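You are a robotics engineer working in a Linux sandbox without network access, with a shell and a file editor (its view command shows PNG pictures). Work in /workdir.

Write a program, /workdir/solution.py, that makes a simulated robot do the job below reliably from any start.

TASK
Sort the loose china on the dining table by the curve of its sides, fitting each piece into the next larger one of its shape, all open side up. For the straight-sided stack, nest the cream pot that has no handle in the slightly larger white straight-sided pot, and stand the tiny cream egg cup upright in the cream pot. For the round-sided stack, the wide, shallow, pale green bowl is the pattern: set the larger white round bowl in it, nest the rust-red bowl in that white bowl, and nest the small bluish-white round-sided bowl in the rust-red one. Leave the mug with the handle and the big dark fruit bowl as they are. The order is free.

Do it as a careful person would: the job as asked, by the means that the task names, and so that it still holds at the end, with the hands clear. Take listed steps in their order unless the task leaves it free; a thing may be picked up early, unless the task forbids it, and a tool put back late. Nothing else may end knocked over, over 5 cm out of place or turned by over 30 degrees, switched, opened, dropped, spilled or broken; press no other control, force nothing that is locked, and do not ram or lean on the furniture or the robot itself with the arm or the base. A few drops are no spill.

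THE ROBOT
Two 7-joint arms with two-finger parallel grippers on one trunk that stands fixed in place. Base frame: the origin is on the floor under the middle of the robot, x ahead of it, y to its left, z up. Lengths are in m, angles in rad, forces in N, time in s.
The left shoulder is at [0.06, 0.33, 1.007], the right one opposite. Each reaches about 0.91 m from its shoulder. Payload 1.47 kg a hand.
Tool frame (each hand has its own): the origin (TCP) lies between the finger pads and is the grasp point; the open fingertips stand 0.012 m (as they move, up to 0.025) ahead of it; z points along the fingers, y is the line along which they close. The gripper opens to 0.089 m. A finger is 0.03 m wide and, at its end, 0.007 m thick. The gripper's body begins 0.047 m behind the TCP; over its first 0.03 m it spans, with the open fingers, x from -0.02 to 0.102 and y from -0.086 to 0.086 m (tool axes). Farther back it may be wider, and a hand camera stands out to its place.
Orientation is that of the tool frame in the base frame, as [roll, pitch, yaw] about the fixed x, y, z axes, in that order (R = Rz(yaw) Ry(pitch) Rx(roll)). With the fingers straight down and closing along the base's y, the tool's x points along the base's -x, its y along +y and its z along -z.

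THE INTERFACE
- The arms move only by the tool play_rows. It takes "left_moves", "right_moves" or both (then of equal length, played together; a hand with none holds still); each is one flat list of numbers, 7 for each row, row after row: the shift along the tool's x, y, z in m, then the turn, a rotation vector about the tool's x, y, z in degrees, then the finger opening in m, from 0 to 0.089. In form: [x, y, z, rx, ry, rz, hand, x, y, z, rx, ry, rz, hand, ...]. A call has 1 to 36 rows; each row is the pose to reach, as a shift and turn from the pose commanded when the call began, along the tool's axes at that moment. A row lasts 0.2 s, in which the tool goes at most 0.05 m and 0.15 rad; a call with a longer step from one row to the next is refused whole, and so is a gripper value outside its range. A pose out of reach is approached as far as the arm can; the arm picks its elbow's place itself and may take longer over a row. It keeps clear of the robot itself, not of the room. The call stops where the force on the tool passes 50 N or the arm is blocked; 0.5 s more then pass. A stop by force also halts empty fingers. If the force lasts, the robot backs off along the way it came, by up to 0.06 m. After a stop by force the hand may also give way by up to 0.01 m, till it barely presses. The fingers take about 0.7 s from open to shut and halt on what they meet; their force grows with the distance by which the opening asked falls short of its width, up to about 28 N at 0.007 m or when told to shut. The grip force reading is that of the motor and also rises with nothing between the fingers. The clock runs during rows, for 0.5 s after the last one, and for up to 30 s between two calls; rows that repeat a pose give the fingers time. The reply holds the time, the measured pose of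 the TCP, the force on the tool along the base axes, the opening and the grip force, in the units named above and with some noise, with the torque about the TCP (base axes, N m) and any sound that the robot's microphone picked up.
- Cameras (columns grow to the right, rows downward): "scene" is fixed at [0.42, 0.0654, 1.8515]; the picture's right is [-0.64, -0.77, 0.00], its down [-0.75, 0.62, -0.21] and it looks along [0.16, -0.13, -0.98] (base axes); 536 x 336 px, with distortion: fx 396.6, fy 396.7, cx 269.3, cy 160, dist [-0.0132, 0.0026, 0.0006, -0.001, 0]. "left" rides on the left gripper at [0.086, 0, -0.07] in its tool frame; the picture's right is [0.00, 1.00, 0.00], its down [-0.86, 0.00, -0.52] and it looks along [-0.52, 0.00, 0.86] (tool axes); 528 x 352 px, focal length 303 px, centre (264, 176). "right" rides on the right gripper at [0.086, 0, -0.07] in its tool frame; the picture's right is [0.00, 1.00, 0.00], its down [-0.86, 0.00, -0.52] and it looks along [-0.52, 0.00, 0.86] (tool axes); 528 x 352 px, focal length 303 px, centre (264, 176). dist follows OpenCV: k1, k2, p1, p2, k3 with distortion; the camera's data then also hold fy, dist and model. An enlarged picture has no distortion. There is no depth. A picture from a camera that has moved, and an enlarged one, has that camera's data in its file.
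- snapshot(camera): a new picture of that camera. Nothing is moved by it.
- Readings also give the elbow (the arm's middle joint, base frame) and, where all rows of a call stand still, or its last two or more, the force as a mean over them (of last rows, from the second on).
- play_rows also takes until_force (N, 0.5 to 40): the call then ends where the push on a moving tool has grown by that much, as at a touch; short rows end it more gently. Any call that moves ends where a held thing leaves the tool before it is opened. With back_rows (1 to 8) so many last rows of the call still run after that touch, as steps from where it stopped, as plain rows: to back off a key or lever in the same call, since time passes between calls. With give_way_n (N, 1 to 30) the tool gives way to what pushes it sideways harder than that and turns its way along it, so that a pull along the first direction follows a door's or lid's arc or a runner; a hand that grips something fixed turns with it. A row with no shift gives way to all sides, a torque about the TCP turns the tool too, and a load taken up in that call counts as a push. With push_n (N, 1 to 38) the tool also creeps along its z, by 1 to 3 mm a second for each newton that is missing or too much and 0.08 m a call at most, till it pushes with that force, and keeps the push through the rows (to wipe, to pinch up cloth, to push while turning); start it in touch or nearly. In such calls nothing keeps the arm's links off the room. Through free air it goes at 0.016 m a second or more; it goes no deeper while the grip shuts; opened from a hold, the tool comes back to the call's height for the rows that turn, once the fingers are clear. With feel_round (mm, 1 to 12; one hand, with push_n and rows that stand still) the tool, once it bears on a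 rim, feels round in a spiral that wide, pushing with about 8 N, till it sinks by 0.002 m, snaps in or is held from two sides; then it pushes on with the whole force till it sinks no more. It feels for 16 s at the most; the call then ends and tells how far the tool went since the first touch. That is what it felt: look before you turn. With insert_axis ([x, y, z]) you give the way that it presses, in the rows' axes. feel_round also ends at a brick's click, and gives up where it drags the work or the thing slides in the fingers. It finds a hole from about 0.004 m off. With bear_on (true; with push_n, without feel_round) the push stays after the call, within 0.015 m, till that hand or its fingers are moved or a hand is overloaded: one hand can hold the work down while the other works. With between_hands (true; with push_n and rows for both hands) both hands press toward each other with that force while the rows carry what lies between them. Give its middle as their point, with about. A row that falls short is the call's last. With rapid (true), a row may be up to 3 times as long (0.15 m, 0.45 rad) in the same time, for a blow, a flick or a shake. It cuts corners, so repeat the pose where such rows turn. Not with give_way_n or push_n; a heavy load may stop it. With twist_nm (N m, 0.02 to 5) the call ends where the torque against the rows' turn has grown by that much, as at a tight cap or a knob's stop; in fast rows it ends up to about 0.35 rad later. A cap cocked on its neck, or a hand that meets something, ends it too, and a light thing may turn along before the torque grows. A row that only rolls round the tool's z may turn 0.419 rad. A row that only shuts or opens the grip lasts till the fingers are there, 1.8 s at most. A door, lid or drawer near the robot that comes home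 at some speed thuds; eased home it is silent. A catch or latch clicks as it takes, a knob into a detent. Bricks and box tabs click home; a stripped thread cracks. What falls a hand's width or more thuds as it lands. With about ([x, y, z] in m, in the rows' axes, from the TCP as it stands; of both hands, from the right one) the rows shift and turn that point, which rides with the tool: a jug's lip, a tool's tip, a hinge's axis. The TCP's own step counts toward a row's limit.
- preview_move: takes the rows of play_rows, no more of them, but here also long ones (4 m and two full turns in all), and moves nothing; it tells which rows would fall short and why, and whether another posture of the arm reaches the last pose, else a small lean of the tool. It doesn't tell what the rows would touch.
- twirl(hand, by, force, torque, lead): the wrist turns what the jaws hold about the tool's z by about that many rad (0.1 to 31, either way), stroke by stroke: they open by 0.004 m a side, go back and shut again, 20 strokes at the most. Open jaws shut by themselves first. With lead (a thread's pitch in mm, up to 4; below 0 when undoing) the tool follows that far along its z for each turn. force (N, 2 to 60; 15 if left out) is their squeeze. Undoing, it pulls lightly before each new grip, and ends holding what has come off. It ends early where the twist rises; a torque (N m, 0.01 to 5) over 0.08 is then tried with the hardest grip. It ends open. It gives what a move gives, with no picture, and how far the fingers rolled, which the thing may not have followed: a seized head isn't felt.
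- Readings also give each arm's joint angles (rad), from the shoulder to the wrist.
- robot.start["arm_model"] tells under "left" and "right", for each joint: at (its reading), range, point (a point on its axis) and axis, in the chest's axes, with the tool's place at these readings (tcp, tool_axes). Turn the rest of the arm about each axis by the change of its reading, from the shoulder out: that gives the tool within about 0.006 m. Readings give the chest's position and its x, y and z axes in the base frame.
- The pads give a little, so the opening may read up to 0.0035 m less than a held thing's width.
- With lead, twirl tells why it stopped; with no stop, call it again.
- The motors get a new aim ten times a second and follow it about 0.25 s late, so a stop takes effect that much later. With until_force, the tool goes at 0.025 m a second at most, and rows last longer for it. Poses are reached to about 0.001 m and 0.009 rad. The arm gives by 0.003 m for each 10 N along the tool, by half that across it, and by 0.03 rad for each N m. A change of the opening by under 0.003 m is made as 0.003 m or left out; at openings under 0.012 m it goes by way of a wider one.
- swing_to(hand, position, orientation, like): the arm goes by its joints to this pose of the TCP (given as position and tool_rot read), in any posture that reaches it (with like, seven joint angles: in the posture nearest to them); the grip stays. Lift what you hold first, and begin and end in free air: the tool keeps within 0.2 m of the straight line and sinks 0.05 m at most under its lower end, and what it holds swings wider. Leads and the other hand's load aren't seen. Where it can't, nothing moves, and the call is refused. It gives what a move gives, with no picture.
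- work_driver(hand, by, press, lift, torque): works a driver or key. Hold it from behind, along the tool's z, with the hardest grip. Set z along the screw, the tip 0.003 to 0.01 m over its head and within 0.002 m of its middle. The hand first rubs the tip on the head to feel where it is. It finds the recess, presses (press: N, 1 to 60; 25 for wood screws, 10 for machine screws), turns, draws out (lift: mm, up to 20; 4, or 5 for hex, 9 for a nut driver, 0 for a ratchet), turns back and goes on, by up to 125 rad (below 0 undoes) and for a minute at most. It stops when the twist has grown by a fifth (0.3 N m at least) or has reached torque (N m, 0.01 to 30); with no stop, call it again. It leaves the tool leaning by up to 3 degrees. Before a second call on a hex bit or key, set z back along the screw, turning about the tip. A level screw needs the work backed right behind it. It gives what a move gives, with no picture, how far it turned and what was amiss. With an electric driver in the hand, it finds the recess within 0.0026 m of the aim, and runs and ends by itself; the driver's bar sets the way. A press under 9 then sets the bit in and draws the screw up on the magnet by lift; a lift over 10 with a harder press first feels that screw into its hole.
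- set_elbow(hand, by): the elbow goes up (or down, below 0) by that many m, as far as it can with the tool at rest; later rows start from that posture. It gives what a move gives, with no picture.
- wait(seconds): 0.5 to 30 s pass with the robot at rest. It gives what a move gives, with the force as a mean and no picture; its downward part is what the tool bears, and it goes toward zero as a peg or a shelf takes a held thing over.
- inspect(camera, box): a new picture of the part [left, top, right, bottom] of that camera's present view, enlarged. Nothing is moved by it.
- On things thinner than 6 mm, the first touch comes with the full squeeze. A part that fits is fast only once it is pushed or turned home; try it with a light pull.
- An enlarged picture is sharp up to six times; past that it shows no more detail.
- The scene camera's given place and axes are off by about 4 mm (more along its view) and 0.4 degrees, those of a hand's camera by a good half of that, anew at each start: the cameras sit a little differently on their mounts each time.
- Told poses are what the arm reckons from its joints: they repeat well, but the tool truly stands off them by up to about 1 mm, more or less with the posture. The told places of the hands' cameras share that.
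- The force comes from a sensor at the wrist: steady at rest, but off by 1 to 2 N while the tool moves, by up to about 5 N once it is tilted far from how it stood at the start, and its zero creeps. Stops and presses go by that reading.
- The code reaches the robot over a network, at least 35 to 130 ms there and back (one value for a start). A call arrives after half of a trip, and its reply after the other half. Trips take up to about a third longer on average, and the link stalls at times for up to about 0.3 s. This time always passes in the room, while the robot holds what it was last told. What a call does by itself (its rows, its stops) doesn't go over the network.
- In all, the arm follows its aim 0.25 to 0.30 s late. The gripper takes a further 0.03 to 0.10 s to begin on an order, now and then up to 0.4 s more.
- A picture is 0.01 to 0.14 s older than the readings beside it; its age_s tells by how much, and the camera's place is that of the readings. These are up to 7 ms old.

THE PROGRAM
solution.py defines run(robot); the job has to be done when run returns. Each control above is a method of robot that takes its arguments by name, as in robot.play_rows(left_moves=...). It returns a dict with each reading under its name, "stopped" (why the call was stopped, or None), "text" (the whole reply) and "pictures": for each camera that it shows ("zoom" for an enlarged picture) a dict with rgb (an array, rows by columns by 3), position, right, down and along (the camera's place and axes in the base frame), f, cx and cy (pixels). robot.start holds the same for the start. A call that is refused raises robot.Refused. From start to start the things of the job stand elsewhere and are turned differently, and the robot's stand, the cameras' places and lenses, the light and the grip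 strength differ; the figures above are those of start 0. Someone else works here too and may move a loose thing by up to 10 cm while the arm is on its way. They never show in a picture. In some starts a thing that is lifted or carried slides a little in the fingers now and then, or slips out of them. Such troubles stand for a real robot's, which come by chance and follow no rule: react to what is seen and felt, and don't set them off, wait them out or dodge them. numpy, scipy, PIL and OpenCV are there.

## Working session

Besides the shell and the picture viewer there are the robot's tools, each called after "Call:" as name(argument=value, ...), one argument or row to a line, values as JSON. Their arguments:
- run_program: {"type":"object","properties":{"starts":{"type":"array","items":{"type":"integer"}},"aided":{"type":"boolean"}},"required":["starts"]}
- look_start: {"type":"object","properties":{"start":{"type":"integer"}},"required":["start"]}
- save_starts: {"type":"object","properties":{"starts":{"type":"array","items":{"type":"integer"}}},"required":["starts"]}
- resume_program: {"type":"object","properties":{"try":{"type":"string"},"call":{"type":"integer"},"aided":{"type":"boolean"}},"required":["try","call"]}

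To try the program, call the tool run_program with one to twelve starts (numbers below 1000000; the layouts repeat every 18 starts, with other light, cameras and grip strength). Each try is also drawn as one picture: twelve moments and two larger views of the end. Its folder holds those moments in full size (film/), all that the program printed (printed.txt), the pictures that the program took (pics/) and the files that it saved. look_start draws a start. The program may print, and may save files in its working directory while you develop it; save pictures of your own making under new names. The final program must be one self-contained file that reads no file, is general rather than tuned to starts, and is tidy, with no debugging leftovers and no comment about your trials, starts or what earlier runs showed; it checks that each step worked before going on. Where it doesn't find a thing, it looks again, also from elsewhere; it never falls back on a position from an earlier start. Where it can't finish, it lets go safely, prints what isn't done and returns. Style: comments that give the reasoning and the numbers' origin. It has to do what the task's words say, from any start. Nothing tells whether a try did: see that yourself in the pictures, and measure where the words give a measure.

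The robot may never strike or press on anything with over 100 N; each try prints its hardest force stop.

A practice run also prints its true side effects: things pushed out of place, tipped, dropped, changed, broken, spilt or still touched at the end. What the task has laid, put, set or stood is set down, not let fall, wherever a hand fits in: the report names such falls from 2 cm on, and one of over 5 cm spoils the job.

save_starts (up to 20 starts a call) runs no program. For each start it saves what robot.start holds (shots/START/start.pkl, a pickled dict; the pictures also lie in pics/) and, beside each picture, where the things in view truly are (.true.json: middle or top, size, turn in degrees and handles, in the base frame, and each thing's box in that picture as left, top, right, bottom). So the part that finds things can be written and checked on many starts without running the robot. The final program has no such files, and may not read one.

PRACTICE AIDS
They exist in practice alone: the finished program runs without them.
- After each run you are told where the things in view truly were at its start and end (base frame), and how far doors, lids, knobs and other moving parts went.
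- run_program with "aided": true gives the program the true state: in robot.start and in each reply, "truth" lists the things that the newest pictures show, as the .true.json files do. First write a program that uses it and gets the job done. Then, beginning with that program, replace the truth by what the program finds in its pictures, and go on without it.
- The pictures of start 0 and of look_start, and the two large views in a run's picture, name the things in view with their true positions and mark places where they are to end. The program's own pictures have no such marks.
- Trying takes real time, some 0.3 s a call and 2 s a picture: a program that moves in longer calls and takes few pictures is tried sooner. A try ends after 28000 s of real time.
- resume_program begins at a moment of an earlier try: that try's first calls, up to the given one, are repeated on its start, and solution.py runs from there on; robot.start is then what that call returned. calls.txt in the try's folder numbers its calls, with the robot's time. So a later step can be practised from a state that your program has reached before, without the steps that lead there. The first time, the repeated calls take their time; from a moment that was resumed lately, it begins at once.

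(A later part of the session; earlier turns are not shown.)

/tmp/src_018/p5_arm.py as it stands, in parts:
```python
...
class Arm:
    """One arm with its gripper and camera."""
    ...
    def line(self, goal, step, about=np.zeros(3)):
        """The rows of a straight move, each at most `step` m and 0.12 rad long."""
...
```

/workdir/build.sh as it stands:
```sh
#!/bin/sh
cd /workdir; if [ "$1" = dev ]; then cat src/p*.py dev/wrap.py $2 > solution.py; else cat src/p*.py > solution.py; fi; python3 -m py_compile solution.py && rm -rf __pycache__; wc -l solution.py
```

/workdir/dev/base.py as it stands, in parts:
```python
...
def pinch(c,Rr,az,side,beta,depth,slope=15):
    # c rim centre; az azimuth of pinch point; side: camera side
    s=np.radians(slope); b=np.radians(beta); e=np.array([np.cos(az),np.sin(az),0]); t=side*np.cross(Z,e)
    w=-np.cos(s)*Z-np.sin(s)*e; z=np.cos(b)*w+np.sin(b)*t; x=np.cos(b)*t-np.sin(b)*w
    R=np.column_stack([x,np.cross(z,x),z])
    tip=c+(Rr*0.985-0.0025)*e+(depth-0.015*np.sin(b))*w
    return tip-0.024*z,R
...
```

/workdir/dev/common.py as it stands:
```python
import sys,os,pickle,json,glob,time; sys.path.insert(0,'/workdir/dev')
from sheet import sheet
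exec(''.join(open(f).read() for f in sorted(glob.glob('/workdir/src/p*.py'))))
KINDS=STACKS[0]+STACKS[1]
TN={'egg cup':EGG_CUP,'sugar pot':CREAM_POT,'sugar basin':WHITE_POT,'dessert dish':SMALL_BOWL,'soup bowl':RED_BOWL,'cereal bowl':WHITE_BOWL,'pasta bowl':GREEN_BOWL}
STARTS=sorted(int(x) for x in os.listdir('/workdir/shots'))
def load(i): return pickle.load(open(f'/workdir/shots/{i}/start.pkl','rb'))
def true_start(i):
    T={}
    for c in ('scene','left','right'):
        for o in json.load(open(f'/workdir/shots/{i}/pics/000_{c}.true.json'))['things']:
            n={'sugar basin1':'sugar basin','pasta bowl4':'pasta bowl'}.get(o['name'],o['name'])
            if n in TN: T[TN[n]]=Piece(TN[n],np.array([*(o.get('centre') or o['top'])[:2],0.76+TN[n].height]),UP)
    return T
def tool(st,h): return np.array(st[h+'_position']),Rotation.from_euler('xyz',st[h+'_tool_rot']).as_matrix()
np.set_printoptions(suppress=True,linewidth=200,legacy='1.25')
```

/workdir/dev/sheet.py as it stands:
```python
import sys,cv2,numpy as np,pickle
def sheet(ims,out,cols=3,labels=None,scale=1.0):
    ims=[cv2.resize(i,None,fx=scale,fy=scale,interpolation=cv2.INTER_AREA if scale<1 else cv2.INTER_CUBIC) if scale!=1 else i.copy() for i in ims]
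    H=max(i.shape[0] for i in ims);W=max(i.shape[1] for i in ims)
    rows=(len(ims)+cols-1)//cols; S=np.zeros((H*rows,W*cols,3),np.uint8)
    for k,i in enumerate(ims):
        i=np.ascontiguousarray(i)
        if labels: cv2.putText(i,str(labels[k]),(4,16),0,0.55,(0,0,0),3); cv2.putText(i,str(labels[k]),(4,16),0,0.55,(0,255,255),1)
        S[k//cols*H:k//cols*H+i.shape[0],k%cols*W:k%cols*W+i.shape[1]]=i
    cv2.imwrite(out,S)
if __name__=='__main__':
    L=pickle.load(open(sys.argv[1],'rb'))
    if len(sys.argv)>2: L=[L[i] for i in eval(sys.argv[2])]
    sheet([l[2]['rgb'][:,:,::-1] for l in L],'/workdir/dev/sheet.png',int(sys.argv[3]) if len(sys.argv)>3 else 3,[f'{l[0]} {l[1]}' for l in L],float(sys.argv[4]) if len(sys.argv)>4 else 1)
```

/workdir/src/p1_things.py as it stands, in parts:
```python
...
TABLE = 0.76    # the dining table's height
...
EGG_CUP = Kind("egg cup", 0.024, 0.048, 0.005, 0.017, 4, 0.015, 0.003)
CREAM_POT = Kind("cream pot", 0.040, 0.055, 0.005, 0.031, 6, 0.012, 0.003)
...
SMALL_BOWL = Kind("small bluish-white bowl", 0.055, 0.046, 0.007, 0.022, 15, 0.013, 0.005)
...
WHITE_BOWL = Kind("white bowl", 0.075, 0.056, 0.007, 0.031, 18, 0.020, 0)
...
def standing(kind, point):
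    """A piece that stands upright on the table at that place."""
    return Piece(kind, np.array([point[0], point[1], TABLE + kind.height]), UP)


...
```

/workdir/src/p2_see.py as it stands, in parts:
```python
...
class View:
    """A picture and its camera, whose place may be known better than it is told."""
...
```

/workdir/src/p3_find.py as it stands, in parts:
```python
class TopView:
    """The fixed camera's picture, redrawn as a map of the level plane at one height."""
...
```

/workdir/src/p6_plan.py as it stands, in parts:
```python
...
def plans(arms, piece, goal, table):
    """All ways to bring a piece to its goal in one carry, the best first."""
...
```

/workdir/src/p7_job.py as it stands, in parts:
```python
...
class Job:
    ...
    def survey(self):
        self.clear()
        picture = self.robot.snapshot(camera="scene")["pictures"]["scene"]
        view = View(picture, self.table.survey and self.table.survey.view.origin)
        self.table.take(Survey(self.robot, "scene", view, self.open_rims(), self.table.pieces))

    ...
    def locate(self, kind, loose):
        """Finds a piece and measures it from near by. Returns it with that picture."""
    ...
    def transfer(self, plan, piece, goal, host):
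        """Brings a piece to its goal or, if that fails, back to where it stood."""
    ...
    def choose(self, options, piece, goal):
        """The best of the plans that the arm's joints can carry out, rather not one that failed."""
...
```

View /workdir/dev/sheet.png

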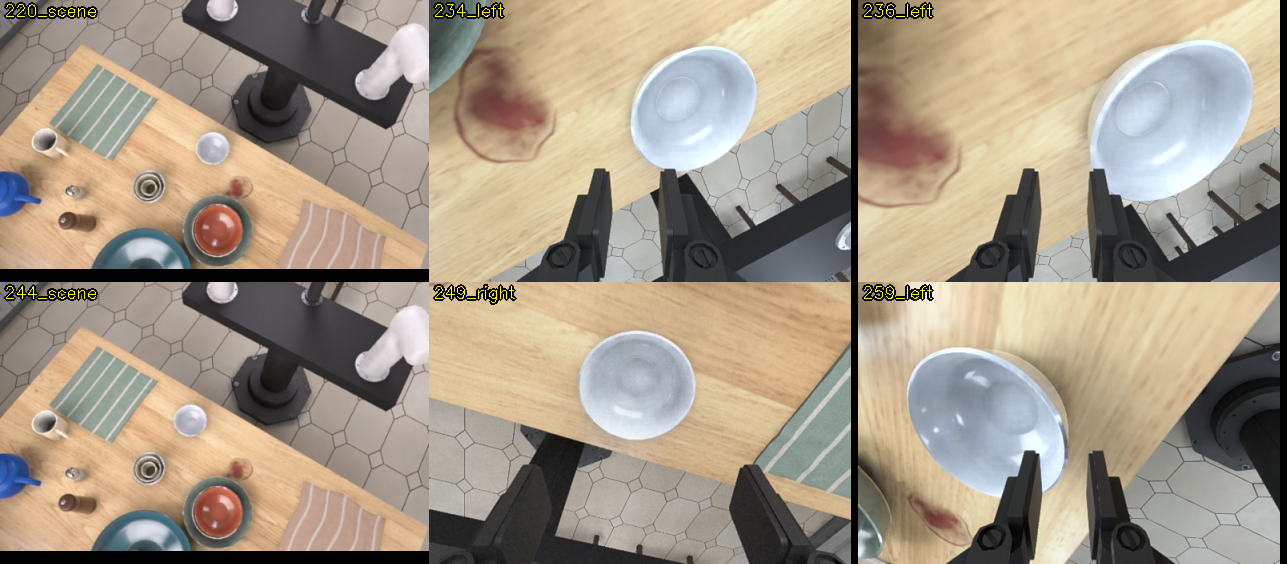

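Call:
run_program(
  starts=[212,213,214,215,216,217,1301,1302,1303,1304,1305,1306],
)

```text
start 212: the program ran to its end; ended at 271 s after 204 calls; force stops 0; side effects: none; picture: runs/021_start212/film.png
truly, at the start (base frame, m): sugar pot middle [0.632, -0.05, 0.788], turned 53.0 degrees; sugar basin1 top [0.807, -0.163, 0.765], turned 40.0 degrees; egg cup middle [0.526, -0.024, 0.784], turned -63.0 degrees; counter sugar top [0.632, -0.05, 0.765], turned 53.0 degrees; cereal bowl middle [0.63, -0.28, 0.788], turned 90.0 degrees; pasta bowl4 top [0.81, 0.06, 0.767], turned 90.0 degrees; soup bowl middle [0.594, 0.148, 0.791], turned -49.0 degrees; cereal bowl4 top [0.63, -0.28, 0.767], turned 90.0 degrees; dessert dish middle [0.8, -0.305, 0.783], turned -97.0 degrees; soup bowl3 top [0.594, 0.148, 0.767], turned -49.0 degrees
truly, at the end (base frame, m): sugar pot middle [0.807, -0.17, 0.793], turned 8.0 degrees; sugar basin1 top [0.806, -0.167, 0.765], turned 40.0 degrees; egg cup middle [0.81, -0.166, 0.794], turned -161.0 degrees; counter sugar top [0.807, -0.17, 0.77], turned 8.0 degrees; cereal bowl middle [0.796, 0.066, 0.795], turned 97.0 degrees; pasta bowl4 top [0.81, 0.06, 0.767], turned 90.0 degrees; soup bowl middle [0.796, 0.065, 0.805], turned 18.0 degrees; cereal bowl4 top [0.796, 0.066, 0.774], turned 97.0 degrees; dessert dish middle [0.793, 0.068, 0.804], turned -62.0 degrees; soup bowl3 top [0.796, 0.065, 0.781], turned 18.0 degrees; napkin middle [0.679, -0.498, 0.761], its own corners [[0.818, -0.635, 0.761], [0.808, -0.36, 0.762], [0.541, -0.361, 0.766], [0.541, -0.639, 0.761]], 99% lying open
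truly, parts that move: right dining table drawer slides from 0 (shut) to 605 (open) mm: 0 at the start, 0 to 0 on the way, 0 at the end; left dining table drawer slides from 0 (shut) to 605 (open) mm: 0 at the start, 0 to 0 on the way, 0 at the end
The right arm sets the cream pot in the white pot.
The right arm sets the egg cup in the cream pot.
The left arm sets the white bowl in the pale green bowl.
The left arm sets the rust-red bowl in the white bowl.
The right arm sets the small bluish-white bowl down for the other arm.
The left arm sets the small bluish-white bowl in the rust-red bowl.

start 213: the program ran to its end; ended at 304 s after 205 calls; force stops 0; side effects: none; picture: runs/021_start213/film.png
truly, at the start (base frame, m): sugar pot middle [0.573, 0.015, 0.788], turned -113.0 degrees; sugar basin1 top [0.797, 0.006, 0.765], turned 140.0 degrees; egg cup middle [0.583, 0.131, 0.784], turned -76.0 degrees; counter sugar top [0.573, 0.015, 0.765], turned -113.0 degrees; cereal bowl middle [0.63, -0.13, 0.788], turned 90.0 degrees; pasta bowl4 top [0.81, 0.21, 0.767], turned 90.0 degrees; soup bowl middle [0.606, 0.26, 0.791], turned -80.0 degrees; cereal bowl4 top [0.63, -0.13, 0.767], turned 90.0 degrees; dessert dish middle [0.841, -0.209, 0.783], turned 57.0 degrees; soup bowl3 top [0.606, 0.26, 0.767], turned -80.0 degrees; napkin middle [0.679, -0.348, 0.761], its own corners [[0.818, -0.485, 0.761], [0.808, -0.21, 0.762], [0.541, -0.211, 0.766], [0.541, -0.489, 0.761]], 99% lying open
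truly, at the end (base frame, m): sugar pot middle [0.798, 0.002, 0.793], turned -149.0 degrees; sugar basin1 top [0.795, 0.004, 0.765], turned 140.0 degrees; egg cup middle [0.797, 0.007, 0.794], turned -144.0 degrees; counter sugar top [0.798, 0.002, 0.77], turned -149.0 degrees; cereal bowl middle [0.798, 0.208, 0.795], turned -179.0 degrees; pasta bowl4 top [0.81, 0.21, 0.767], turned 90.0 degrees; soup bowl middle [0.8, 0.207, 0.805], turned -139.0 degrees; cereal bowl4 top [0.798, 0.208, 0.774], turned -179.0 degrees; dessert dish middle [0.802, 0.204, 0.804], turned -31.0 degrees; soup bowl3 top [0.8, 0.207, 0.781], turned -139.0 degrees; napkin middle [0.697, 0.552, 0.761], its own corners [[0.867, 0.42, 0.762], [0.833, 0.7, 0.764], [0.547, 0.674, 0.761], [0.58, 0.396, 0.761]], 100% lying open
truly, parts that move: right dining table drawer slides from 0 (shut) to 605 (open) mm: 0 at the start, 0 to 0 on the way, 0 at the end
The left arm sets the cream pot in the white pot.
The right arm sets the egg cup in the cream pot.
The left arm sets the white bowl in the pale green bowl.
The left arm sets the rust-red bowl in the white bowl.
The right arm sets the small bluish-white bowl down for the other arm.
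The left arm sets the small bluish-white bowl in the rust-red bowl.

start 214: the program ran to its end; ended at 279 s after 205 calls; force stops 0; side effects: none; picture: runs/021_start214/film.png
truly, at the start (base frame, m): sugar pot middle [0.562, -0.013, 0.788], turned -75.0 degrees; sugar basin1 top [0.787, -0.092, 0.765], turned 116.0 degrees; egg cup middle [0.549, 0.088, 0.784], turned 134.0 degrees; counter sugar top [0.562, -0.013, 0.765], turned -75.0 degrees; cereal bowl middle [0.63, -0.23, 0.788], turned 90.0 degrees; pasta bowl4 top [0.81, 0.11, 0.767], turned 90.0 degrees; soup bowl middle [0.61, 0.21, 0.791], turned 90.0 degrees; cereal bowl4 top [0.63, -0.23, 0.767], turned 90.0 degrees; dessert dish middle [0.816, -0.287, 0.783], turned -12.0 degrees; soup bowl3 top [0.61, 0.21, 0.767], turned 90.0 degrees
truly, at the end (base frame, m): sugar pot middle [0.786, -0.098, 0.793], turned -147.0 degrees; sugar basin1 top [0.786, -0.098, 0.765], turned 116.0 degrees; egg cup middle [0.79, -0.095, 0.794], turned 64.0 degrees; counter sugar top [0.786, -0.098, 0.77], turned -147.0 degrees; cereal bowl middle [0.806, 0.112, 0.795], turned 118.0 degrees; pasta bowl4 top [0.81, 0.11, 0.767], turned 90.0 degrees; soup bowl middle [0.804, 0.113, 0.805], turned 5.0 degrees; cereal bowl4 top [0.806, 0.112, 0.774], turned 118.0 degrees; dessert dish middle [0.81, 0.113, 0.804], turned 22.0 degrees; soup bowl3 top [0.804, 0.113, 0.781], turned 5.0 degrees; napkin middle [0.679, -0.448, 0.761], its own corners [[0.818, -0.585, 0.761], [0.808, -0.31, 0.762], [0.541, -0.311, 0.766], [0.541, -0.589, 0.761]], 99% lying open; napkin middle [0.697, 0.452, 0.761], its own corners [[0.867, 0.32, 0.762], [0.833, 0.6, 0.764], [0.547, 0.574, 0.761], [0.58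, 0.296, 0.761]], 100% lying open
The right arm sets the cream pot in the white pot.
The right arm sets the egg cup in the cream pot.
The left arm sets the white bowl in the pale green bowl.
The left arm sets the rust-red bowl in the white bowl.
The right arm sets the small bluish-white bowl down for the other arm.
The left arm sets the small bluish-white bowl in the rust-red bowl.

start 215: the program ran to its end; ended at 246 s after 178 calls; force stops 0; side effects: none; picture: runs/021_start215/film.png
truly, at the start (base frame, m): sugar pot middle [0.649, -0.075, 0.788], turned -177.0 degrees; sugar basin1 top [0.771, -0.178, 0.765], turned 103.0 degrees; egg cup middle [0.539, -0.019, 0.784], turned 118.0 degrees; counter sugar top [0.649, -0.075, 0.765], turned -177.0 degrees; cereal bowl middle [0.579, -0.28, 0.788], turned 109.0 degrees; pasta bowl4 top [0.81, 0.01, 0.767], turned 90.0 degrees; soup bowl middle [0.555, 0.105, 0.791], turned -91.0 degrees; cereal bowl4 top [0.579, -0.28, 0.767], turned 109.0 degrees; dessert dish middle [0.84, -0.421, 0.783], turned 117.0 degrees; soup bowl3 top [0.555, 0.105, 0.767], turned -91.0 degrees; sugar basin middle [0.771, -0.178, 0.79], turned 103.0 degrees
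truly, at the end (base frame, m): sugar pot middle [0.769, -0.183, 0.793], turned 91.0 degrees; sugar basin1 top [0.771, -0.179, 0.765], turned 104.0 degrees; egg cup middle [0.772, -0.181, 0.794], turned 64.0 degrees; counter sugar top [0.769, -0.183, 0.77], turned 91.0 degrees; cereal bowl middle [0.802, 0.014, 0.795], turned -151.0 degrees; pasta bowl4 top [0.81, 0.01, 0.767], turned 90.0 degrees; soup bowl middle [0.801, 0.015, 0.805], turned 43.0 degrees; cereal bowl4 top [0.802, 0.014, 0.774], turned -151.0 degrees; dessert dish middle [0.806, 0.014, 0.804], turned 165.0 degrees; soup bowl3 top [0.801, 0.015, 0.781], turned 43.0 degrees; napkin middle [0.679, -0.548, 0.761], its own corners [[0.818, -0.685, 0.761], [0.808, -0.41, 0.762], [0.541, -0.411, 0.766], [0.541, -0.689, 0.761]], 99% lying open
truly, parts that move: right dining table drawer slides from 0 (shut) to 605 (open) mm: 0 at the start, 0 to 0 on the way, 0 at the end; left dining table drawer slides from 0 (shut) to 605 (open) mm: 0 at the start, 0 to 0 on the way, 0 at the end
The right arm sets the cream pot in the white pot.
The right arm sets the egg cup in the cream pot.
The right arm sets the white bowl in the pale green bowl.
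The left arm sets the rust-red bowl in the white bowl.
The right arm sets the small bluish-white bowl in the rust-red bowl.

start 216: the program ran to its end; ended at 293 s after 206 calls; force stops 0; side effects: none; picture: runs/021_start216/film.png
truly, at the start (base frame, m): sugar pot middle [0.532, 0.029, 0.788], turned -95.0 degrees; sugar basin1 top [0.748, -0.105, 0.765], turned 8.0 degrees; egg cup middle [0.53, -0.059, 0.784], turned 4.0 degrees; counter sugar top [0.532, 0.029, 0.765], turned -95.0 degrees; cereal bowl middle [0.589, -0.204, 0.788], turned 11.0 degrees; pasta bowl4 top [0.81, 0.11, 0.767], turned 90.0 degrees; soup bowl middle [0.597, 0.2, 0.791], turned 77.0 degrees; cereal bowl4 top [0.589, -0.204, 0.767], turned 11.0 degrees; dessert dish middle [0.834, -0.292, 0.783], turned 1.0 degrees; soup bowl3 top [0.597, 0.2, 0.767], turned 77.0 degrees
truly, at the end (base frame, m): sugar pot middle [0.746, -0.11, 0.793], turned 153.0 degrees; sugar basin1 top [0.745, -0.107, 0.765], turned 9.0 degrees; egg cup middle [0.747, -0.107, 0.794], turned -59.0 degrees; counter sugar top [0.746, -0.11, 0.77], turned 153.0 degrees; cereal bowl middle [0.803, 0.112, 0.795], turned 60.0 degrees; pasta bowl4 top [0.81, 0.11, 0.767], turned 90.0 degrees; soup bowl middle [0.801, 0.112, 0.805], turned -29.0 degrees; cereal bowl4 top [0.803, 0.112, 0.774], turned 60.0 degrees; dessert dish middle [0.808, 0.112, 0.804], turned 23.0 degrees; soup bowl3 top [0.801, 0.112, 0.781], turned -29.0 degrees; napkin middle [0.679, -0.448, 0.761], its own corners [[0.818, -0.585, 0.761], [0.808, -0.31, 0.762], [0.541, -0.311, 0.766], [0.541, -0.589, 0.761]], 99% lying open; napkin middle [0.697, 0.452, 0.761], its own corners [[0.867, 0.32, 0.762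], [0.833, 0.6, 0.764], [0.547, 0.574, 0.761], [0.58, 0.296, 0.761]], 100% lying open
truly, parts that move: right dining table drawer slides from 0 (shut) to 605 (open) mm: 0 at the start, 0 to 0 on the way, 0 at the end
The right arm sets the cream pot in the white pot.
The right arm sets the egg cup in the cream pot.
The left arm sets the white bowl in the pale green bowl.
The left arm sets the rust-red bowl in the white bowl.
The right arm sets the small bluish-white bowl down for the other arm.
The left arm sets the small bluish-white bowl in the rust-red bowl.

start 217: the program ran to its end; ended at 266 s after 178 calls; force stops 0; side effects: none; picture: runs/021_start217/film.png
truly, at the start (base frame, m): sugar pot middle [0.68, -0.14, 0.788], turned 22.0 degrees; sugar basin1 top [0.82, -0.21, 0.765], turned 90.0 degrees; egg cup middle [0.579, -0.193, 0.784], turned -80.0 degrees; counter sugar top [0.68, -0.14, 0.765], turned 22.0 degrees; cereal bowl middle [0.68, -0.33, 0.788], turned 90.0 degrees; pasta bowl4 top [0.86, 0.01, 0.767], turned 90.0 degrees; soup bowl middle [0.607, 0.118, 0.791], turned 96.0 degrees; cereal bowl4 top [0.68, -0.33, 0.767], turned 90.0 degrees; dessert dish middle [0.856, -0.352, 0.783], turned 109.0 degrees; soup bowl3 top [0.607, 0.118, 0.767], turned 96.0 degrees
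truly, at the end (base frame, m): sugar pot middle [0.817, -0.217, 0.793], turned -22.0 degrees; sugar basin1 top [0.819, -0.215, 0.765], turned 88.0 degrees; egg cup middle [0.82, -0.21, 0.794], turned -145.0 degrees; counter sugar top [0.817, -0.217, 0.77], turned -22.0 degrees; cereal bowl middle [0.853, 0.013, 0.795], turned -173.0 degrees; pasta bowl4 top [0.86, 0.01, 0.767], turned 90.0 degrees; soup bowl middle [0.853, 0.015, 0.805], turned 36.0 degrees; cereal bowl4 top [0.853, 0.013, 0.774], turned -173.0 degrees; dessert dish middle [0.856, 0.012, 0.804], turned 105.0 degrees; soup bowl3 top [0.853, 0.015, 0.781], turned 36.0 degrees; napkin middle [0.729, -0.548, 0.761], its own corners [[0.868, -0.685, 0.761], [0.858, -0.41, 0.762], [0.591, -0.411, 0.766], [0.591, -0.689, 0.761]], 99% lying open
truly, parts that move: right dining table drawer slides from 0 (shut) to 605 (open) mm: 0 at the start, 0 to 0 on the way, 0 at the end; left dining table drawer slides from 0 (shut) to 605 (open) mm: 0 at the start, 0 to 0 on the way, 0 at the end
The right arm sets the cream pot in the white pot.
The right arm sets the egg cup in the cream pot.
The right arm sets the white bowl in the pale green bowl.
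The left arm sets the rust-red bowl in the white bowl.
The right arm sets the small bluish-white bowl in the rust-red bowl.

start 1301: the program ran to its end; ended at 291 s after 207 calls; force stops 0; side effects: none; picture: runs/021_start1301/film.png
truly, at the start (base frame, m): sugar pot middle [0.604, -0.084, 0.788], turned 19.0 degrees; sugar basin1 top [0.743, -0.072, 0.765], turned -167.0 degrees; egg cup middle [0.59, 0.035, 0.784], turned -152.0 degrees; counter sugar top [0.604, -0.084, 0.765], turned 19.0 degrees; cereal bowl middle [0.607, -0.228, 0.788], turned -176.0 degrees; pasta bowl4 top [0.81, 0.11, 0.767], turned 90.0 degrees; soup bowl middle [0.562, 0.186, 0.791], turned 176.0 degrees; cereal bowl4 top [0.607, -0.228, 0.767], turned -176.0 degrees; dessert dish middle [0.799, -0.217, 0.783], turned 160.0 degrees; soup bowl3 top [0.562, 0.186, 0.767], turned 176.0 degrees
truly, at the end (base frame, m): sugar pot middle [0.737, -0.078, 0.793], turned 104.0 degrees; sugar basin1 top [0.737, -0.074, 0.765], turned -167.0 degrees; egg cup middle [0.739, -0.076, 0.794], turned 171.0 degrees; counter sugar top [0.737, -0.078, 0.77], turned 104.0 degrees; cereal bowl middle [0.802, 0.113, 0.795], turned -127.0 degrees; pasta bowl4 top [0.81, 0.11, 0.767], turned 90.0 degrees; soup bowl middle [0.8, 0.114, 0.805], turned 75.0 degrees; cereal bowl4 top [0.802, 0.113, 0.774], turned -127.0 degrees; dessert dish middle [0.804, 0.113, 0.804], turned 177.0 degrees; soup bowl3 top [0.8, 0.114, 0.781], turned 75.0 degrees; napkin middle [0.679, -0.448, 0.761], its own corners [[0.818, -0.585, 0.761], [0.808, -0.31, 0.762], [0.541, -0.311, 0.766], [0.541, -0.589, 0.761]], 99% lying open; napkin middle [0.697, 0.453, 0.761], its own corners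 [[0.867, 0.32, 0.762], [0.833, 0.6, 0.764], [0.547, 0.575, 0.761], [0.58, 0.296, 0.761]], 100% lying open
truly, parts that move: right dining table drawer slides from 0 (shut) to 605 (open) mm: 0 at the start, 0 to 0 on the way, 0 at the end
The right arm sets the cream pot in the white pot.
The right arm sets the egg cup in the cream pot.
The left arm sets the white bowl in the pale green bowl.
The left arm sets the rust-red bowl in the white bowl.
The right arm sets the small bluish-white bowl down for the other arm.
The left arm sets the small bluish-white bowl in the rust-red bowl.

start 1302: the program ran to its end; ended at 307 s after 227 calls; force stops 0; side effects: none; picture: runs/021_start1302/film.png
truly, at the start (base frame, m): sugar pot middle [0.575, -0.054, 0.788], turned 111.0 degrees; sugar basin1 top [0.748, -0.071, 0.765], turned -3.0 degrees; egg cup middle [0.54, 0.054, 0.784], turned 163.0 degrees; counter sugar top [0.575, -0.054, 0.765], turned 111.0 degrees; cereal bowl middle [0.569, -0.207, 0.788], turned -175.0 degrees; pasta bowl4 top [0.81, 0.11, 0.767], turned 90.0 degrees; soup bowl middle [0.596, 0.203, 0.791], turned 165.0 degrees; cereal bowl4 top [0.569, -0.207, 0.767], turned -175.0 degrees; dessert dish middle [0.827, -0.325, 0.784], turned -135.0 degrees; soup bowl3 top [0.596, 0.203, 0.767], turned 165.0 degrees; sugar basin middle [0.748, -0.071, 0.79], turned -3.0 degrees
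truly, at the end (base frame, m): sugar pot middle [0.742, -0.067, 0.793], turned -171.0 degrees; sugar basin1 top [0.742, -0.071, 0.765], turned -5.0 degrees; egg cup middle [0.745, -0.069, 0.794], turned 174.0 degrees; counter sugar top [0.742, -0.067, 0.77], turned -171.0 degrees; cereal bowl middle [0.801, 0.113, 0.795], turned -104.0 degrees; pasta bowl4 top [0.81, 0.11, 0.767], turned 90.0 degrees; soup bowl middle [0.8, 0.113, 0.805], turned 63.0 degrees; cereal bowl4 top [0.801, 0.113, 0.774], turned -104.0 degrees; dessert dish middle [0.803, 0.112, 0.804], turned -107.0 degrees; soup bowl3 top [0.8, 0.113, 0.781], turned 63.0 degrees; napkin middle [0.679, -0.448, 0.761], its own corners [[0.818, -0.585, 0.761], [0.808, -0.31, 0.762], [0.541, -0.311, 0.766], [0.541, -0.589, 0.761]], 99% lying open; napkin middle [0.697, 0.453, 0.761], its own corners [[0.867, 0.32, 0.762], [0.833, 0.6, 0.764], [0.547, 0.575, 0.761], [0.58, 0.296, 0.761]], 100% lying open
truly, parts that move: right dining table drawer slides from 0 (shut) to 605 (open) mm: 0 at the start, 0 to 0 on the way, 0 at the end
The right arm sets the cream pot in the white pot.
Setback: the cream pot is not where it was.
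The right arm sets the cream pot in the white pot.
The right arm sets the egg cup in the cream pot.
The left arm sets the white bowl in the pale green bowl.
The left arm sets the rust-red bowl in the white bowl.
The right arm sets the small bluish-white bowl down for the other arm.
The left arm sets the small bluish-white bowl in the rust-red bowl.

start 1303: the program ran to its end; ended at 349 s after 250 calls; force stops 0; side effects: none; picture: runs/021_start1303/film.png
truly, at the start (base frame, m): sugar pot middle [0.536, -0.048, 0.788], turned 92.0 degrees; sugar basin1 top [0.806, -0.127, 0.765], turned 26.0 degrees; egg cup middle [0.674, -0.084, 0.784], turned -73.0 degrees; counter sugar top [0.536, -0.048, 0.765], turned 92.0 degrees; cereal bowl middle [0.63, -0.23, 0.788], turned 90.0 degrees; pasta bowl4 top [0.81, 0.11, 0.767], turned 90.0 degrees; soup bowl middle [0.61, 0.21, 0.791], turned 90.0 degrees; cereal bowl4 top [0.63, -0.23, 0.767], turned 90.0 degrees; dessert dish middle [0.793, -0.297, 0.784], turned -80.0 degrees; soup bowl3 top [0.61, 0.21, 0.767], turned 90.0 degrees
truly, at the end (base frame, m): sugar pot middle [0.802, -0.127, 0.793], turned 27.0 degrees; sugar basin1 top [0.802, -0.132, 0.765], turned 25.0 degrees; egg cup middle [0.806, -0.128, 0.794], turned -31.0 degrees; counter sugar top [0.802, -0.127, 0.77], turned 27.0 degrees; cereal bowl middle [0.802, 0.11, 0.795], turned 115.0 degrees; pasta bowl4 top [0.81, 0.11, 0.767], turned 90.0 degrees; soup bowl middle [0.8, 0.11, 0.805], turned 7.0 degrees; cereal bowl4 top [0.802, 0.11, 0.774], turned 115.0 degrees; dessert dish middle [0.801, 0.112, 0.804], turned 58.0 degrees; soup bowl3 top [0.8, 0.11, 0.781], turned 7.0 degrees; napkin middle [0.679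, -0.448, 0.761], its own corners [[0.818, -0.585, 0.761], [0.808, -0.31, 0.762], [0.541, -0.311, 0.766], [0.541, -0.589, 0.761]], 99% lying open; napkin middle [0.697, 0.453, 0.761], its own corners [[0.867, 0.32, 0.762], [0.833, 0.6, 0.764], [0.547, 0.575, 0.761], [0.58, 0.296, 0.761]], 100% lying open
truly, parts that move: right dining table drawer slides from 0 (shut) to 605 (open) mm: 0 at the start, 0 to 0 on the way, 0 at the end; left dining table drawer slides from 0 (shut) to 605 (open) mm: 0 at the start, 0 to 0 on the way, 0 at the end
The right arm sets the cream pot in the white pot.
The right arm sets the egg cup in the cream pot.
The left arm sets the white bowl in the pale green bowl.
The left arm sets the rust-red bowl in the white bowl.
The right arm sets the small bluish-white bowl down for the other arm.
Setback: the right arm was stopped in row 6 (right hand): the held thing left the tool; the commanded pose is now the measured one.
The right arm sets the small bluish-white bowl down for the other arm.
The left arm sets the small bluish-white bowl in the rust-red bowl.
Setback: the small bluish-white bowl is not where it was.
The left arm sets the small bluish-white bowl in the rust-red bowl.

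start 1304: the program ran to its end; ended at 255 s after 177 calls; force stops 0; side effects: none; picture: runs/021_start1304/film.png
truly, at the start (base frame, m): sugar pot middle [0.645, -0.161, 0.788], turned -2.0 degrees; sugar basin1 top [0.825, -0.181, 0.765], turned -108.0 degrees; egg cup middle [0.596, -0.081, 0.784], turned 0.0 degrees; counter sugar top [0.645, -0.161, 0.765], turned -2.0 degrees; cereal bowl middle [0.63, -0.33, 0.788], turned 90.0 degrees; pasta bowl4 top [0.81, 0.01, 0.767], turned 90.0 degrees; soup bowl middle [0.573, 0.069, 0.791], turned -124.0 degrees; cereal bowl4 top [0.63, -0.33, 0.767], turned 90.0 degrees; dessert dish middle [0.801, -0.379, 0.783], turned 180.0 degrees; soup bowl3 top [0.573, 0.069, 0.767], turned -124.0 degrees
truly, at the end (base frame, m): sugar pot middle [0.823, -0.186, 0.793], turned -53.0 degrees; egg cup middle [0.825, -0.184, 0.794], turned -86.0 degrees; cereal bowl middle [0.801, 0.012, 0.795], turned -145.0 degrees; pasta bowl4 top [0.81, 0.01, 0.767], turned 90.0 degrees; soup bowl middle [0.8, 0.013, 0.805], turned 129.0 degrees; cereal bowl4 top [0.801, 0.012, 0.774], turned -145.0 degrees; dessert dish middle [0.806, 0.014, 0.804], turned -105.0 degrees; soup bowl3 top [0.8, 0.013, 0.781], turned 129.0 degrees; napkin middle [0.679, -0.548, 0.761], its own corners [[0.818, -0.685, 0.761], [0.808, -0.41, 0.762], [0.541, -0.411, 0.766], [0.541, -0.689, 0.761]], 99% lying open
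truly, parts that move: right dining table drawer slides from 0 (shut) to 605 (open) mm: 0 at the start, 0 to 0 on the way, 0 at the end; left dining table drawer slides from 0 (shut) to 605 (open) mm: 0 at the start, 0 to 0 on the way, 0 at the end
The right arm sets the cream pot in the white pot.
The right arm sets the egg cup in the cream pot.
The right arm sets the white bowl in the pale green bowl.
The left arm sets the rust-red bowl in the white bowl.
The right arm sets the small bluish-white bowl in the rust-red bowl.

start 1305: the program ran to its end; ended at 283 s after 205 calls; force stops 0; side effects: none; picture: runs/021_start1305/film.png
truly, at the start (base frame, m): sugar pot middle [0.592, -0.082, 0.788], turned -116.0 degrees; sugar basin1 top [0.744, -0.079, 0.765], turned -92.0 degrees; egg cup middle [0.525, 0.019, 0.784], turned 10.0 degrees; counter sugar top [0.592, -0.082, 0.765], turned -116.0 degrees; cereal bowl middle [0.63, -0.23, 0.788], turned 90.0 degrees; pasta bowl4 top [0.81, 0.11, 0.767], turned 90.0 degrees; soup bowl middle [0.566, 0.189, 0.791], turned 2.0 degrees; cereal bowl4 top [0.63, -0.23, 0.767], turned 90.0 degrees; dessert dish middle [0.817, -0.255, 0.783], turned -37.0 degrees; soup bowl3 top [0.566, 0.189, 0.767], turned 2.0 degrees; sugar basin middle [0.744, -0.079, 0.79], turned -92.0 degrees
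truly, at the end (base frame, m): sugar pot middle [0.742, -0.082, 0.793], turned -42.0 degrees; egg cup middle [0.743, -0.077, 0.794], turned -19.0 degrees; counter sugar top [0.742, -0.082, 0.77], turned -42.0 degrees; cereal bowl middle [0.802, 0.114, 0.795], turned 98.0 degrees; pasta bowl4 top [0.81, 0.11, 0.767], turned 90.0 degrees; soup bowl middle [0.801, 0.115, 0.805], turned -86.0 degrees; cereal bowl4 top [0.802, 0.114, 0.774], turned 98.0 degrees; dessert dish middle [0.799, 0.117, 0.804], turned 37.0 degrees; soup bowl3 top [0.801, 0.115, 0.781], turned -86.0 degrees; napkin middle [0.679, -0.448, 0.761], its own corners [[0.818, -0.585, 0.761], [0.808, -0.31, 0.762], [0.541, -0.311, 0.766], [0.541, -0.589, 0.761]], 99% lying open; napkin middle [0.697, 0.453, 0.761], its own corners [[0.867, 0.32, 0.762], [0.833, 0.6, 0.764], [0.547, 0.575, 0.761], [0.58, 0.296, 0.761]], 100% lying open
truly, parts that move: right dining table drawer slides from 0 (shut) to 605 (open) mm: 0 at the start, 0 to 0 on the way, 0 at the end
The right arm sets the cream pot in the white pot.
The right arm sets the egg cup in the cream pot.
The left arm sets the white bowl in the pale green bowl.
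The left arm sets the rust-red bowl in the white bowl.
The right arm sets the small bluish-white bowl down for the other arm.
The left arm sets the small bluish-white bowl in the rust-red bowl.

start 1306: the program ran to its end; ended at 299 s after 207 calls; force stops 0; side effects: none; picture: runs/021_start1306/film.png
truly, at the start (base frame, m): sugar pot middle [0.578, -0.012, 0.788], turned -23.0 degrees; sugar basin1 top [0.812, -0.059, 0.765], turned 45.0 degrees; egg cup middle [0.576, 0.123, 0.784], turned 180.0 degrees; counter sugar top [0.578, -0.012, 0.765], turned -23.0 degrees; cereal bowl middle [0.555, -0.18, 0.788], turned 90.0 degrees; pasta bowl4 top [0.81, 0.16, 0.767], turned 90.0 degrees; soup bowl middle [0.596, 0.24, 0.791], turned 94.0 degrees; cereal bowl4 top [0.555, -0.18, 0.767], turned 90.0 degrees; dessert dish middle [0.795, -0.21, 0.783], turned 16.0 degrees; soup bowl3 top [0.596, 0.24, 0.767], turned 94.0 degrees
truly, at the end (base frame, m): sugar pot middle [0.808, -0.053, 0.793], turned 34.0 degrees; sugar basin1 top [0.808, -0.056, 0.765], turned 46.0 degrees; egg cup middle [0.811, -0.055, 0.794], turned 104.0 degrees; counter sugar top [0.808, -0.053, 0.77], turned 34.0 degrees; cereal bowl middle [0.804, 0.165, 0.795], turned 175.0 degrees; pasta bowl4 top [0.81, 0.16, 0.767], turned 90.0 degrees; soup bowl middle [0.803, 0.166, 0.805], turned 15.0 degrees; cereal bowl4 top [0.804, 0.165, 0.774], turned 175.0 degrees; dessert dish middle [0.808, 0.164, 0.804], turned 89.0 degrees; soup bowl3 top [0.803, 0.166, 0.781], turned 15.0 degrees; napkin middle [0.697, 0.503, 0.761], its own corners [[0.867, 0.37, 0.762], [0.833, 0.65, 0.764], [0.547, 0.625, 0.761], [0.58, 0.346, 0.761]], 100% lying open; napkin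 middle [0.679, -0.398, 0.761], its own corners [[0.818, -0.535, 0.761], [0.808, -0.26, 0.762], [0.541, -0.261, 0.766], [0.541, -0.539, 0.761]], 99% lying open
truly, parts that move: right dining table drawer slides from 0 (shut) to 605 (open) mm: 0 at the start, 0 to 0 on the way, 0 at the end
The right arm sets the cream pot in the white pot.
The right arm sets the egg cup in the cream pot.
The left arm sets the white bowl in the pale green bowl.
The left arm sets the rust-red bowl in the white bowl.
The right arm sets the small bluish-white bowl down for the other arm.
The left arm sets the small bluish-white bowl in the rust-red bowl.
```

```bash
cd /workdir/dev; cat > t_moves.py <<'E'
from logs import *
for run in sorted(glob.glob('/workdir/runs/01[3578]*')):
    if not os.path.exists(run+'/log.pkl'): continue
    L=pickle.load(open(run+'/log.pkl','rb')); last={}; held=0; mv={}
    for l in L:
        if 'rep' not in l: continue
        r=l['rep']
        if l['call']=='play_rows':
            h='left' if 'left_moves' in l['args'] else 'right'
            held=3 if l['args'][h+'_moves'][-1]==0 else max(held-1,0)
        for o in r.get('truth') or []:
            if not o.get('centre') or o['name']=='counter sugar': continue
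            c=np.array(o['centre'])
            if o['name'] in last and not held and np.linalg.norm(c-last[o['name']])>0.012: mv.setdefault(o['name'],[last[o['name']],c,l['n']])[1]=c
            last[o['name']]=c
    for n,(a,b,k) in mv.items(): print(run[-11:],k,n,a[:2],np.round((b-a)[:2]*1e3))
E
python3 t_moves.py
cat > t_reach.py <<'E'
from common import *
class T:
    def others(s,k): return []
    def cluttered(s,p): return np.zeros(len(p))
def arm(n):
    a=Arm.__new__(Arm); a.name=n; a.sign=1 if n=='left' else -1; a.shoulder=np.array([.06,a.sign*.33,1.007]); return a
A=[arm('left'),arm('right')]
for kind in (SMALL_BOWL,WHITE_BOWL,CREAM_POT,EGG_CUP):
  for y in (-0.42,-0.3,-0.15,0):
    row=[]
    for x in (0.84,0.88,0.9,0.92,0.94,0.96,0.98,1.0):
        P=plans(A,standing(kind,(x,y)),standing(kind,(.62,-.1)),T()); row.append(f"{x}:{P[0].cost:.1f}/{np.degrees(P[0].pinch.slant):.0f}" if P else f"{x}:-")
    print(kind.name[:6],y,*row)
E
python3 t_reach.py
```

```text
/013_start1 69 apple [1.041 0.23 ] [ 69. -82.]
/013_start1 70 napkin [ 0.729 -0.548] [0. 0.]
013_start10 2 napkin [0.697 0.503] [ -18. -901.]
013_start10 98 apple [0.991 0.38 ] [ 69. -82.]
013_start12 72 napkin [ 0.729 -0.498] [0. 0.]
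013_start12 73 apple [1.041 0.28 ] [ 69. -82.]
/013_start2 2 napkin [0.697 0.453] [ -18. -901.]
/013_start2 71 apple [0.991 0.33 ] [ 69. -82.]
/013_start4 1 napkin [0.697 0.552] [ -18. -900.]
/013_start4 17 sugar pot [0.587 0.036] [51. -2.]
/013_start4 88 apple [0.992 0.43 ] [ 68. -83.]
/013_start5 2 napkin [0.697 0.453] [ -18. -901.]
/013_start5 99 apple [0.991 0.33 ] [ 69. -82.]
015_start11 12 napkin [0.697 0.553] [0. 0.]
015_start11 87 apple [0.991 0.43 ] [ 69. -82.]
015_start13 1 napkin [ 0.679 -0.448] [ 18. 901.]
015_start13 148 apple [1.06  0.248] [0. 0.]
/015_start6 2 napkin [0.697 0.453] [0. 0.]
/015_start6 117 apple [0.991 0.33 ] [ 69. -82.]
/015_start6 126 cereal bowl [ 0.569 -0.207] [62. 39.]
/015_start7 2 napkin [0.697 0.453] [0. 0.]
/015_start7 87 apple [0.991 0.33 ] [ 69. -82.]
/015_start8 49 napkin [ 0.679 -0.548] [0. 0.]
/015_start8 83 apple [0.991 0.23 ] [ 69. -82.]
/015_start9 2 napkin [0.697 0.453] [0. 0.]
/015_start9 21 sugar pot [ 0.592 -0.082] [37. 30.]
/015_start9 111 apple [0.991 0.33 ] [ 69. -82.]
/017_start0 2 napkin [0.697 0.453] [0. 0.]
/017_start0 174 apple [0.991 0.33 ] [ 69. -82.]
017_start14 87 apple [0.991 0.28 ] [ 69. -82.]
017_start14 88 napkin [ 0.679 -0.498] [0. 0.]
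017_start15 1 napkin [0.697 0.552] [0. 0.]
017_start15 21 sugar pot [0.573 0.015] [98. 14.]
017_start15 127 apple [0.992 0.43 ] [ 68. -83.]
017_start16 2 napkin [0.697 0.452] [0. 0.]
017_start16 104 apple [0.992 0.33 ] [ 68. -83.]
017_start17 44 napkin [ 0.679 -0.548] [0. 0.]
017_start17 89 apple [0.991 0.23 ] [ 69. -82.]
017_start19 52 egg cup [ 0.579 -0.193] [  7. -87.]
017_start19 123 napkin [ 0.729 -0.548] [0. 0.]
017_start19 124 apple [1.041 0.23 ] [ 69. -82.]
017_start24 2 napkin [0.697 0.452] [0. 0.]
017_start24 90 apple [0.992 0.33 ] [ 68. -83.]
017_start24 95 cereal bowl [ 0.569 -0.207] [41. 84.]
/017_start3 2 napkin [0.697 0.453] [0. 0.]
/017_start3 22 sugar pot [ 0.552 -0.004] [ -7. -86.]
/017_start3 127 apple [0.991 0.33 ] [ 69. -82.]
018_start20 2 napkin [0.697 0.453] [0. 0.]
018_start20 90 apple [0.991 0.33 ] [ 69. -82.]
018_start20 124 soup bowl [0.605 0.188] [ 19. -86.]
018_start21 2 napkin [0.697 0.452] [0. 0.]
018_start21 89 apple [0.992 0.33 ] [ 68. -83.]
018_start22 1 napkin [ 0.679 -0.348] [0. 0.]
018_start22 114 apple [0.991 0.43 ] [ 69. -82.]
018_start23 2 napkin [0.697 0.452] [0. 0.]
018_start23 121 apple [0.992 0.33 ] [ 68. -83.]
018_start25 2 napkin [0.697 0.453] [0. 0.]
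018_start25 89 apple [0.991 0.33 ] [ 69. -82.]
018_start26 49 napkin [ 0.679 -0.548] [0. 0.]
018_start26 87 apple [0.991 0.23 ] [ 69. -82.]
018_start27 2 napkin [0.697 0.453] [0. 0.]
018_start27 89 apple [0.991 0.33 ] [ 69. -82.]
018_start28 1 napkin [0.697 0.503] [ -18. -901.]
018_start28 90 apple [0.991 0.38 ] [ 69. -82.]
018_start29 12 napkin [0.697 0.552] [0. 0.]
018_start29 21 sugar pot [0.647 0.037] [-86.  -2.]
018_start29 111 apple [0.992 0.43 ] [ 68. -83.]
018_start30 88 apple [1.041 0.28 ] [ 69. -82.]
018_start30 115 napkin [ 0.729 -0.498] [0. 0.]
018_start31 2 napkin [0.697 0.452] [0. 0.]
018_start31 90 apple [1.06  0.247] [0. 0.]
018_start32 77 napkin [ 0.679 -0.498] [0. 0.]
018_start32 142 apple [0.992 0.28 ] [ 68. -83.]
small  -0.42 0.84:0.4/0 0.88:3.1/20 0.9:4.1/25 0.92:5.4/35 0.94:7.2/35 0.96:- 0.98:- 1.0:-
small  -0.3 0.84:0.3/0 0.88:2.8/15 0.9:3.8/25 0.92:5.1/30 0.94:6.7/35 0.96:- 0.98:- 1.0:-
small  -0.15 0.84:0.8/0 0.88:3.8/25 0.9:4.9/30 0.92:6.5/35 0.94:- 0.96:- 0.98:- 1.0:-
small  0 0.84:4.3/25 0.88:7.1/35 0.9:- 0.92:- 0.94:- 0.96:- 0.98:- 1.0:-
white  -0.42 0.84:0.2/0 0.88:0.7/0 0.9:2.5/0 0.92:3.9/25 0.94:5.4/35 0.96:7.6/35 0.98:- 1.0:-
white  -0.3 0.84:0.2/0 0.88:0.5/0 0.9:1.9/0 0.92:3.8/25 0.94:5.2/30 0.96:7.1/35 0.98:- 1.0:-
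white  -0.15 0.84:0.2/0 0.88:1.8/0 0.9:3.7/25 0.92:5.0/30 0.94:6.8/35 0.96:- 0.98:- 1.0:-
white  0 0.84:2.7/0 0.88:5.4/35 0.9:7.3/35 0.92:- 0.94:- 0.96:- 0.98:- 1.0:-
cream  -0.42 0.84:3.0/20 0.88:4.4/30 0.9:5.3/35 0.92:7.6/35 0.94:- 0.96:- 0.98:- 1.0:-
cream  -0.3 0.84:2.9/20 0.88:4.3/30 0.9:5.2/35 0.92:7.1/35 0.94:- 0.96:- 0.98:- 1.0:-
cream  -0.15 0.84:3.6/25 0.88:5.2/35 0.9:6.9/35 0.92:- 0.94:- 0.96:- 0.98:- 1.0:-
cream  0 0.84:5.3/35 0.88:- 0.9:- 0.92:- 0.94:- 0.96:- 0.98:- 1.0:-
egg cu -0.42 0.84:3.4/25 0.88:4.9/30 0.9:5.9/35 0.92:- 0.94:- 0.96:- 0.98:- 1.0:-
egg cu -0.3 0.84:3.1/20 0.88:4.5/30 0.9:5.4/35 0.92:- 0.94:- 0.96:- 0.98:- 1.0:-
egg cu -0.15 0.84:3.8/25 0.88:5.4/35 0.9:- 0.92:- 0.94:- 0.96:- 0.98:- 1.0:-
egg cu 0 0.84:6.1/35 0.88:- 0.9:- 0.92:- 0.94:- 0.96:- 0.98:- 1.0:-
```

```bash
cd /workdir/dev; python3 - <<'E'
from common import *
ims=[]
for i in (12,4):
    v=View(load(i)['pictures']['scene']); t=TopView(v,TABLE+0.03); im=np.uint8(t.rgb[:,:,::-1]).copy()
    for x in np.arange(.5,1.11,.1):
        r=int((x-.25)/.0025); cv2.line(im,(0,r),(20,r),(0,0,255)); cv2.putText(im,f'{x:.1f}',(22,r+4),0,.4,(0,0,255))
    for y in np.arange(-.6,.61,.1):
        c=int((y+.9)/.0025); cv2.line(im,(c,60),(c,80),(0,0,255)); cv2.putText(im,f'{y:.1f}',(c-12,55),0,.35,(0,0,255))
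    c=true_start(i)[SMALL_BOWL].centre; cv2.circle(im,(int((c[1]+.9)/.0025),int((c[0]-.25)/.0025)),62,(255,0,0))
    ims.append(im[40:,:560])
sheet(ims,'sheet.png',2)
E
```

```text
(no output)
```

View /workdir/dev/sheet.png

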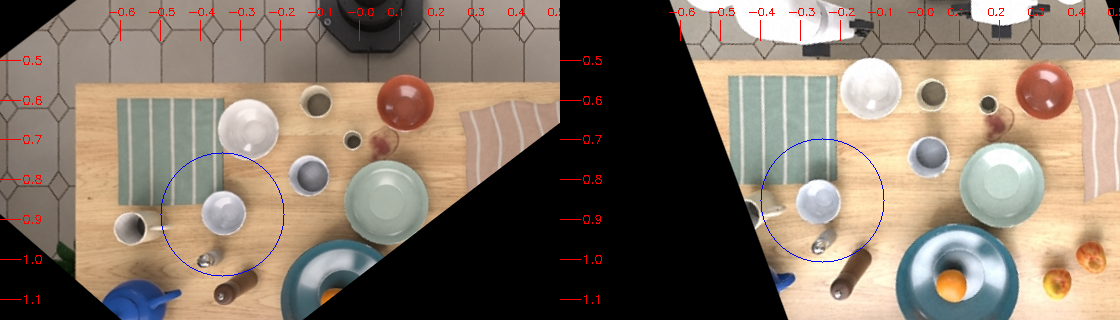

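```bash
cd /workdir; cp -r src /tmp/src_021; python3 - <<'E'
def sub(f,a,b):
    f='src/'+[x for x in __import__('os').listdir('src') if x.startswith(f)][0]
    s=open(f).read(); assert s.count(a)==1,(f,a,s.count(a)); open(f,'w').write(s.replace(a,b))
sub('p6','''            # A slant leaves less of the pads on the wall, but a leaning piece may need it.
            for slant in range(0, 36 if piece.stands else 56, 5):
''','''            # A slant leaves less of the pads on the wall, but a far or leaning piece needs it.
            for slant in range(0, 56, 5):
''')
sub('p7','''        print(f"Looking for the {kind.name} from elsewhere.")
''','''        self.tours[kind] += 1
        if self.tours[kind] > TOURS:
            return
        print(f"Looking for the {kind.name} from elsewhere.")
''')
sub('p7','''        self.failed = []        # grips that have gone wrong
''','''        self.failed = []        # grips that have gone wrong
        self.tours = Counter()  # how often each piece has been sought all over the table
''')
sub('p7','''# Seen from 0.36 m''','''TOURS = 3           # of the whole table for one piece; after these it does not stand open side up
# Seen from 0.36 m''')
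E
cat > dev/far.py <<'E'

_build=Job.build
def _build2(self,stack):
    if not _S.get('far'):
        _S['far']=1
        self.survey(); piece,_=self.locate(SMALL_BOWL,True)
        goal=standing(SMALL_BOWL,(0.948,-0.262) if piece.centre[0]>0.87 else (0.912,-0.158))
        plan=self.choose(plans(self.arms,piece,goal,self.table),piece,goal)
        self.transfer(plan,piece,goal,None); print('  FAR done')
    return _build(self,stack)
Job.build=_build2
E
cd dev; python3 t_reach.py | head -8; cd ..; ./build.sh dev dev/far.py
```

```text
small  -0.42 0.84:0.4/0 0.88:3.1/20 0.9:4.1/25 0.92:5.4/35 0.94:7.2/40 0.96:9.3/45 0.98:- 1.0:-
small  -0.3 0.84:0.3/0 0.88:2.8/15 0.9:3.8/25 0.92:5.1/30 0.94:6.7/40 0.96:8.9/45 0.98:- 1.0:-
small  -0.15 0.84:0.8/0 0.88:3.8/25 0.9:4.9/30 0.92:6.5/40 0.94:8.7/45 0.96:- 0.98:- 1.0:-
small  0 0.84:4.3/25 0.88:7.0/40 0.9:9.1/45 0.92:- 0.94:- 0.96:- 0.98:- 1.0:-
white  -0.42 0.84:0.2/0 0.88:0.7/0 0.9:2.5/0 0.92:3.9/25 0.94:5.4/35 0.96:7.5/40 0.98:- 1.0:-
white  -0.3 0.84:0.2/0 0.88:0.5/0 0.9:1.9/0 0.92:3.8/25 0.94:5.2/30 0.96:7.1/35 0.98:9.9/50 1.0:-
white  -0.15 0.84:0.2/0 0.88:1.8/0 0.9:3.7/25 0.92:5.0/30 0.94:6.8/35 0.96:9.2/45 0.98:- 1.0:-
white  0 0.84:2.7/0 0.88:5.4/35 0.9:7.3/35 0.92:9.9/50 0.94:- 0.96:- 0.98:- 1.0:-
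1304 solution.py
```

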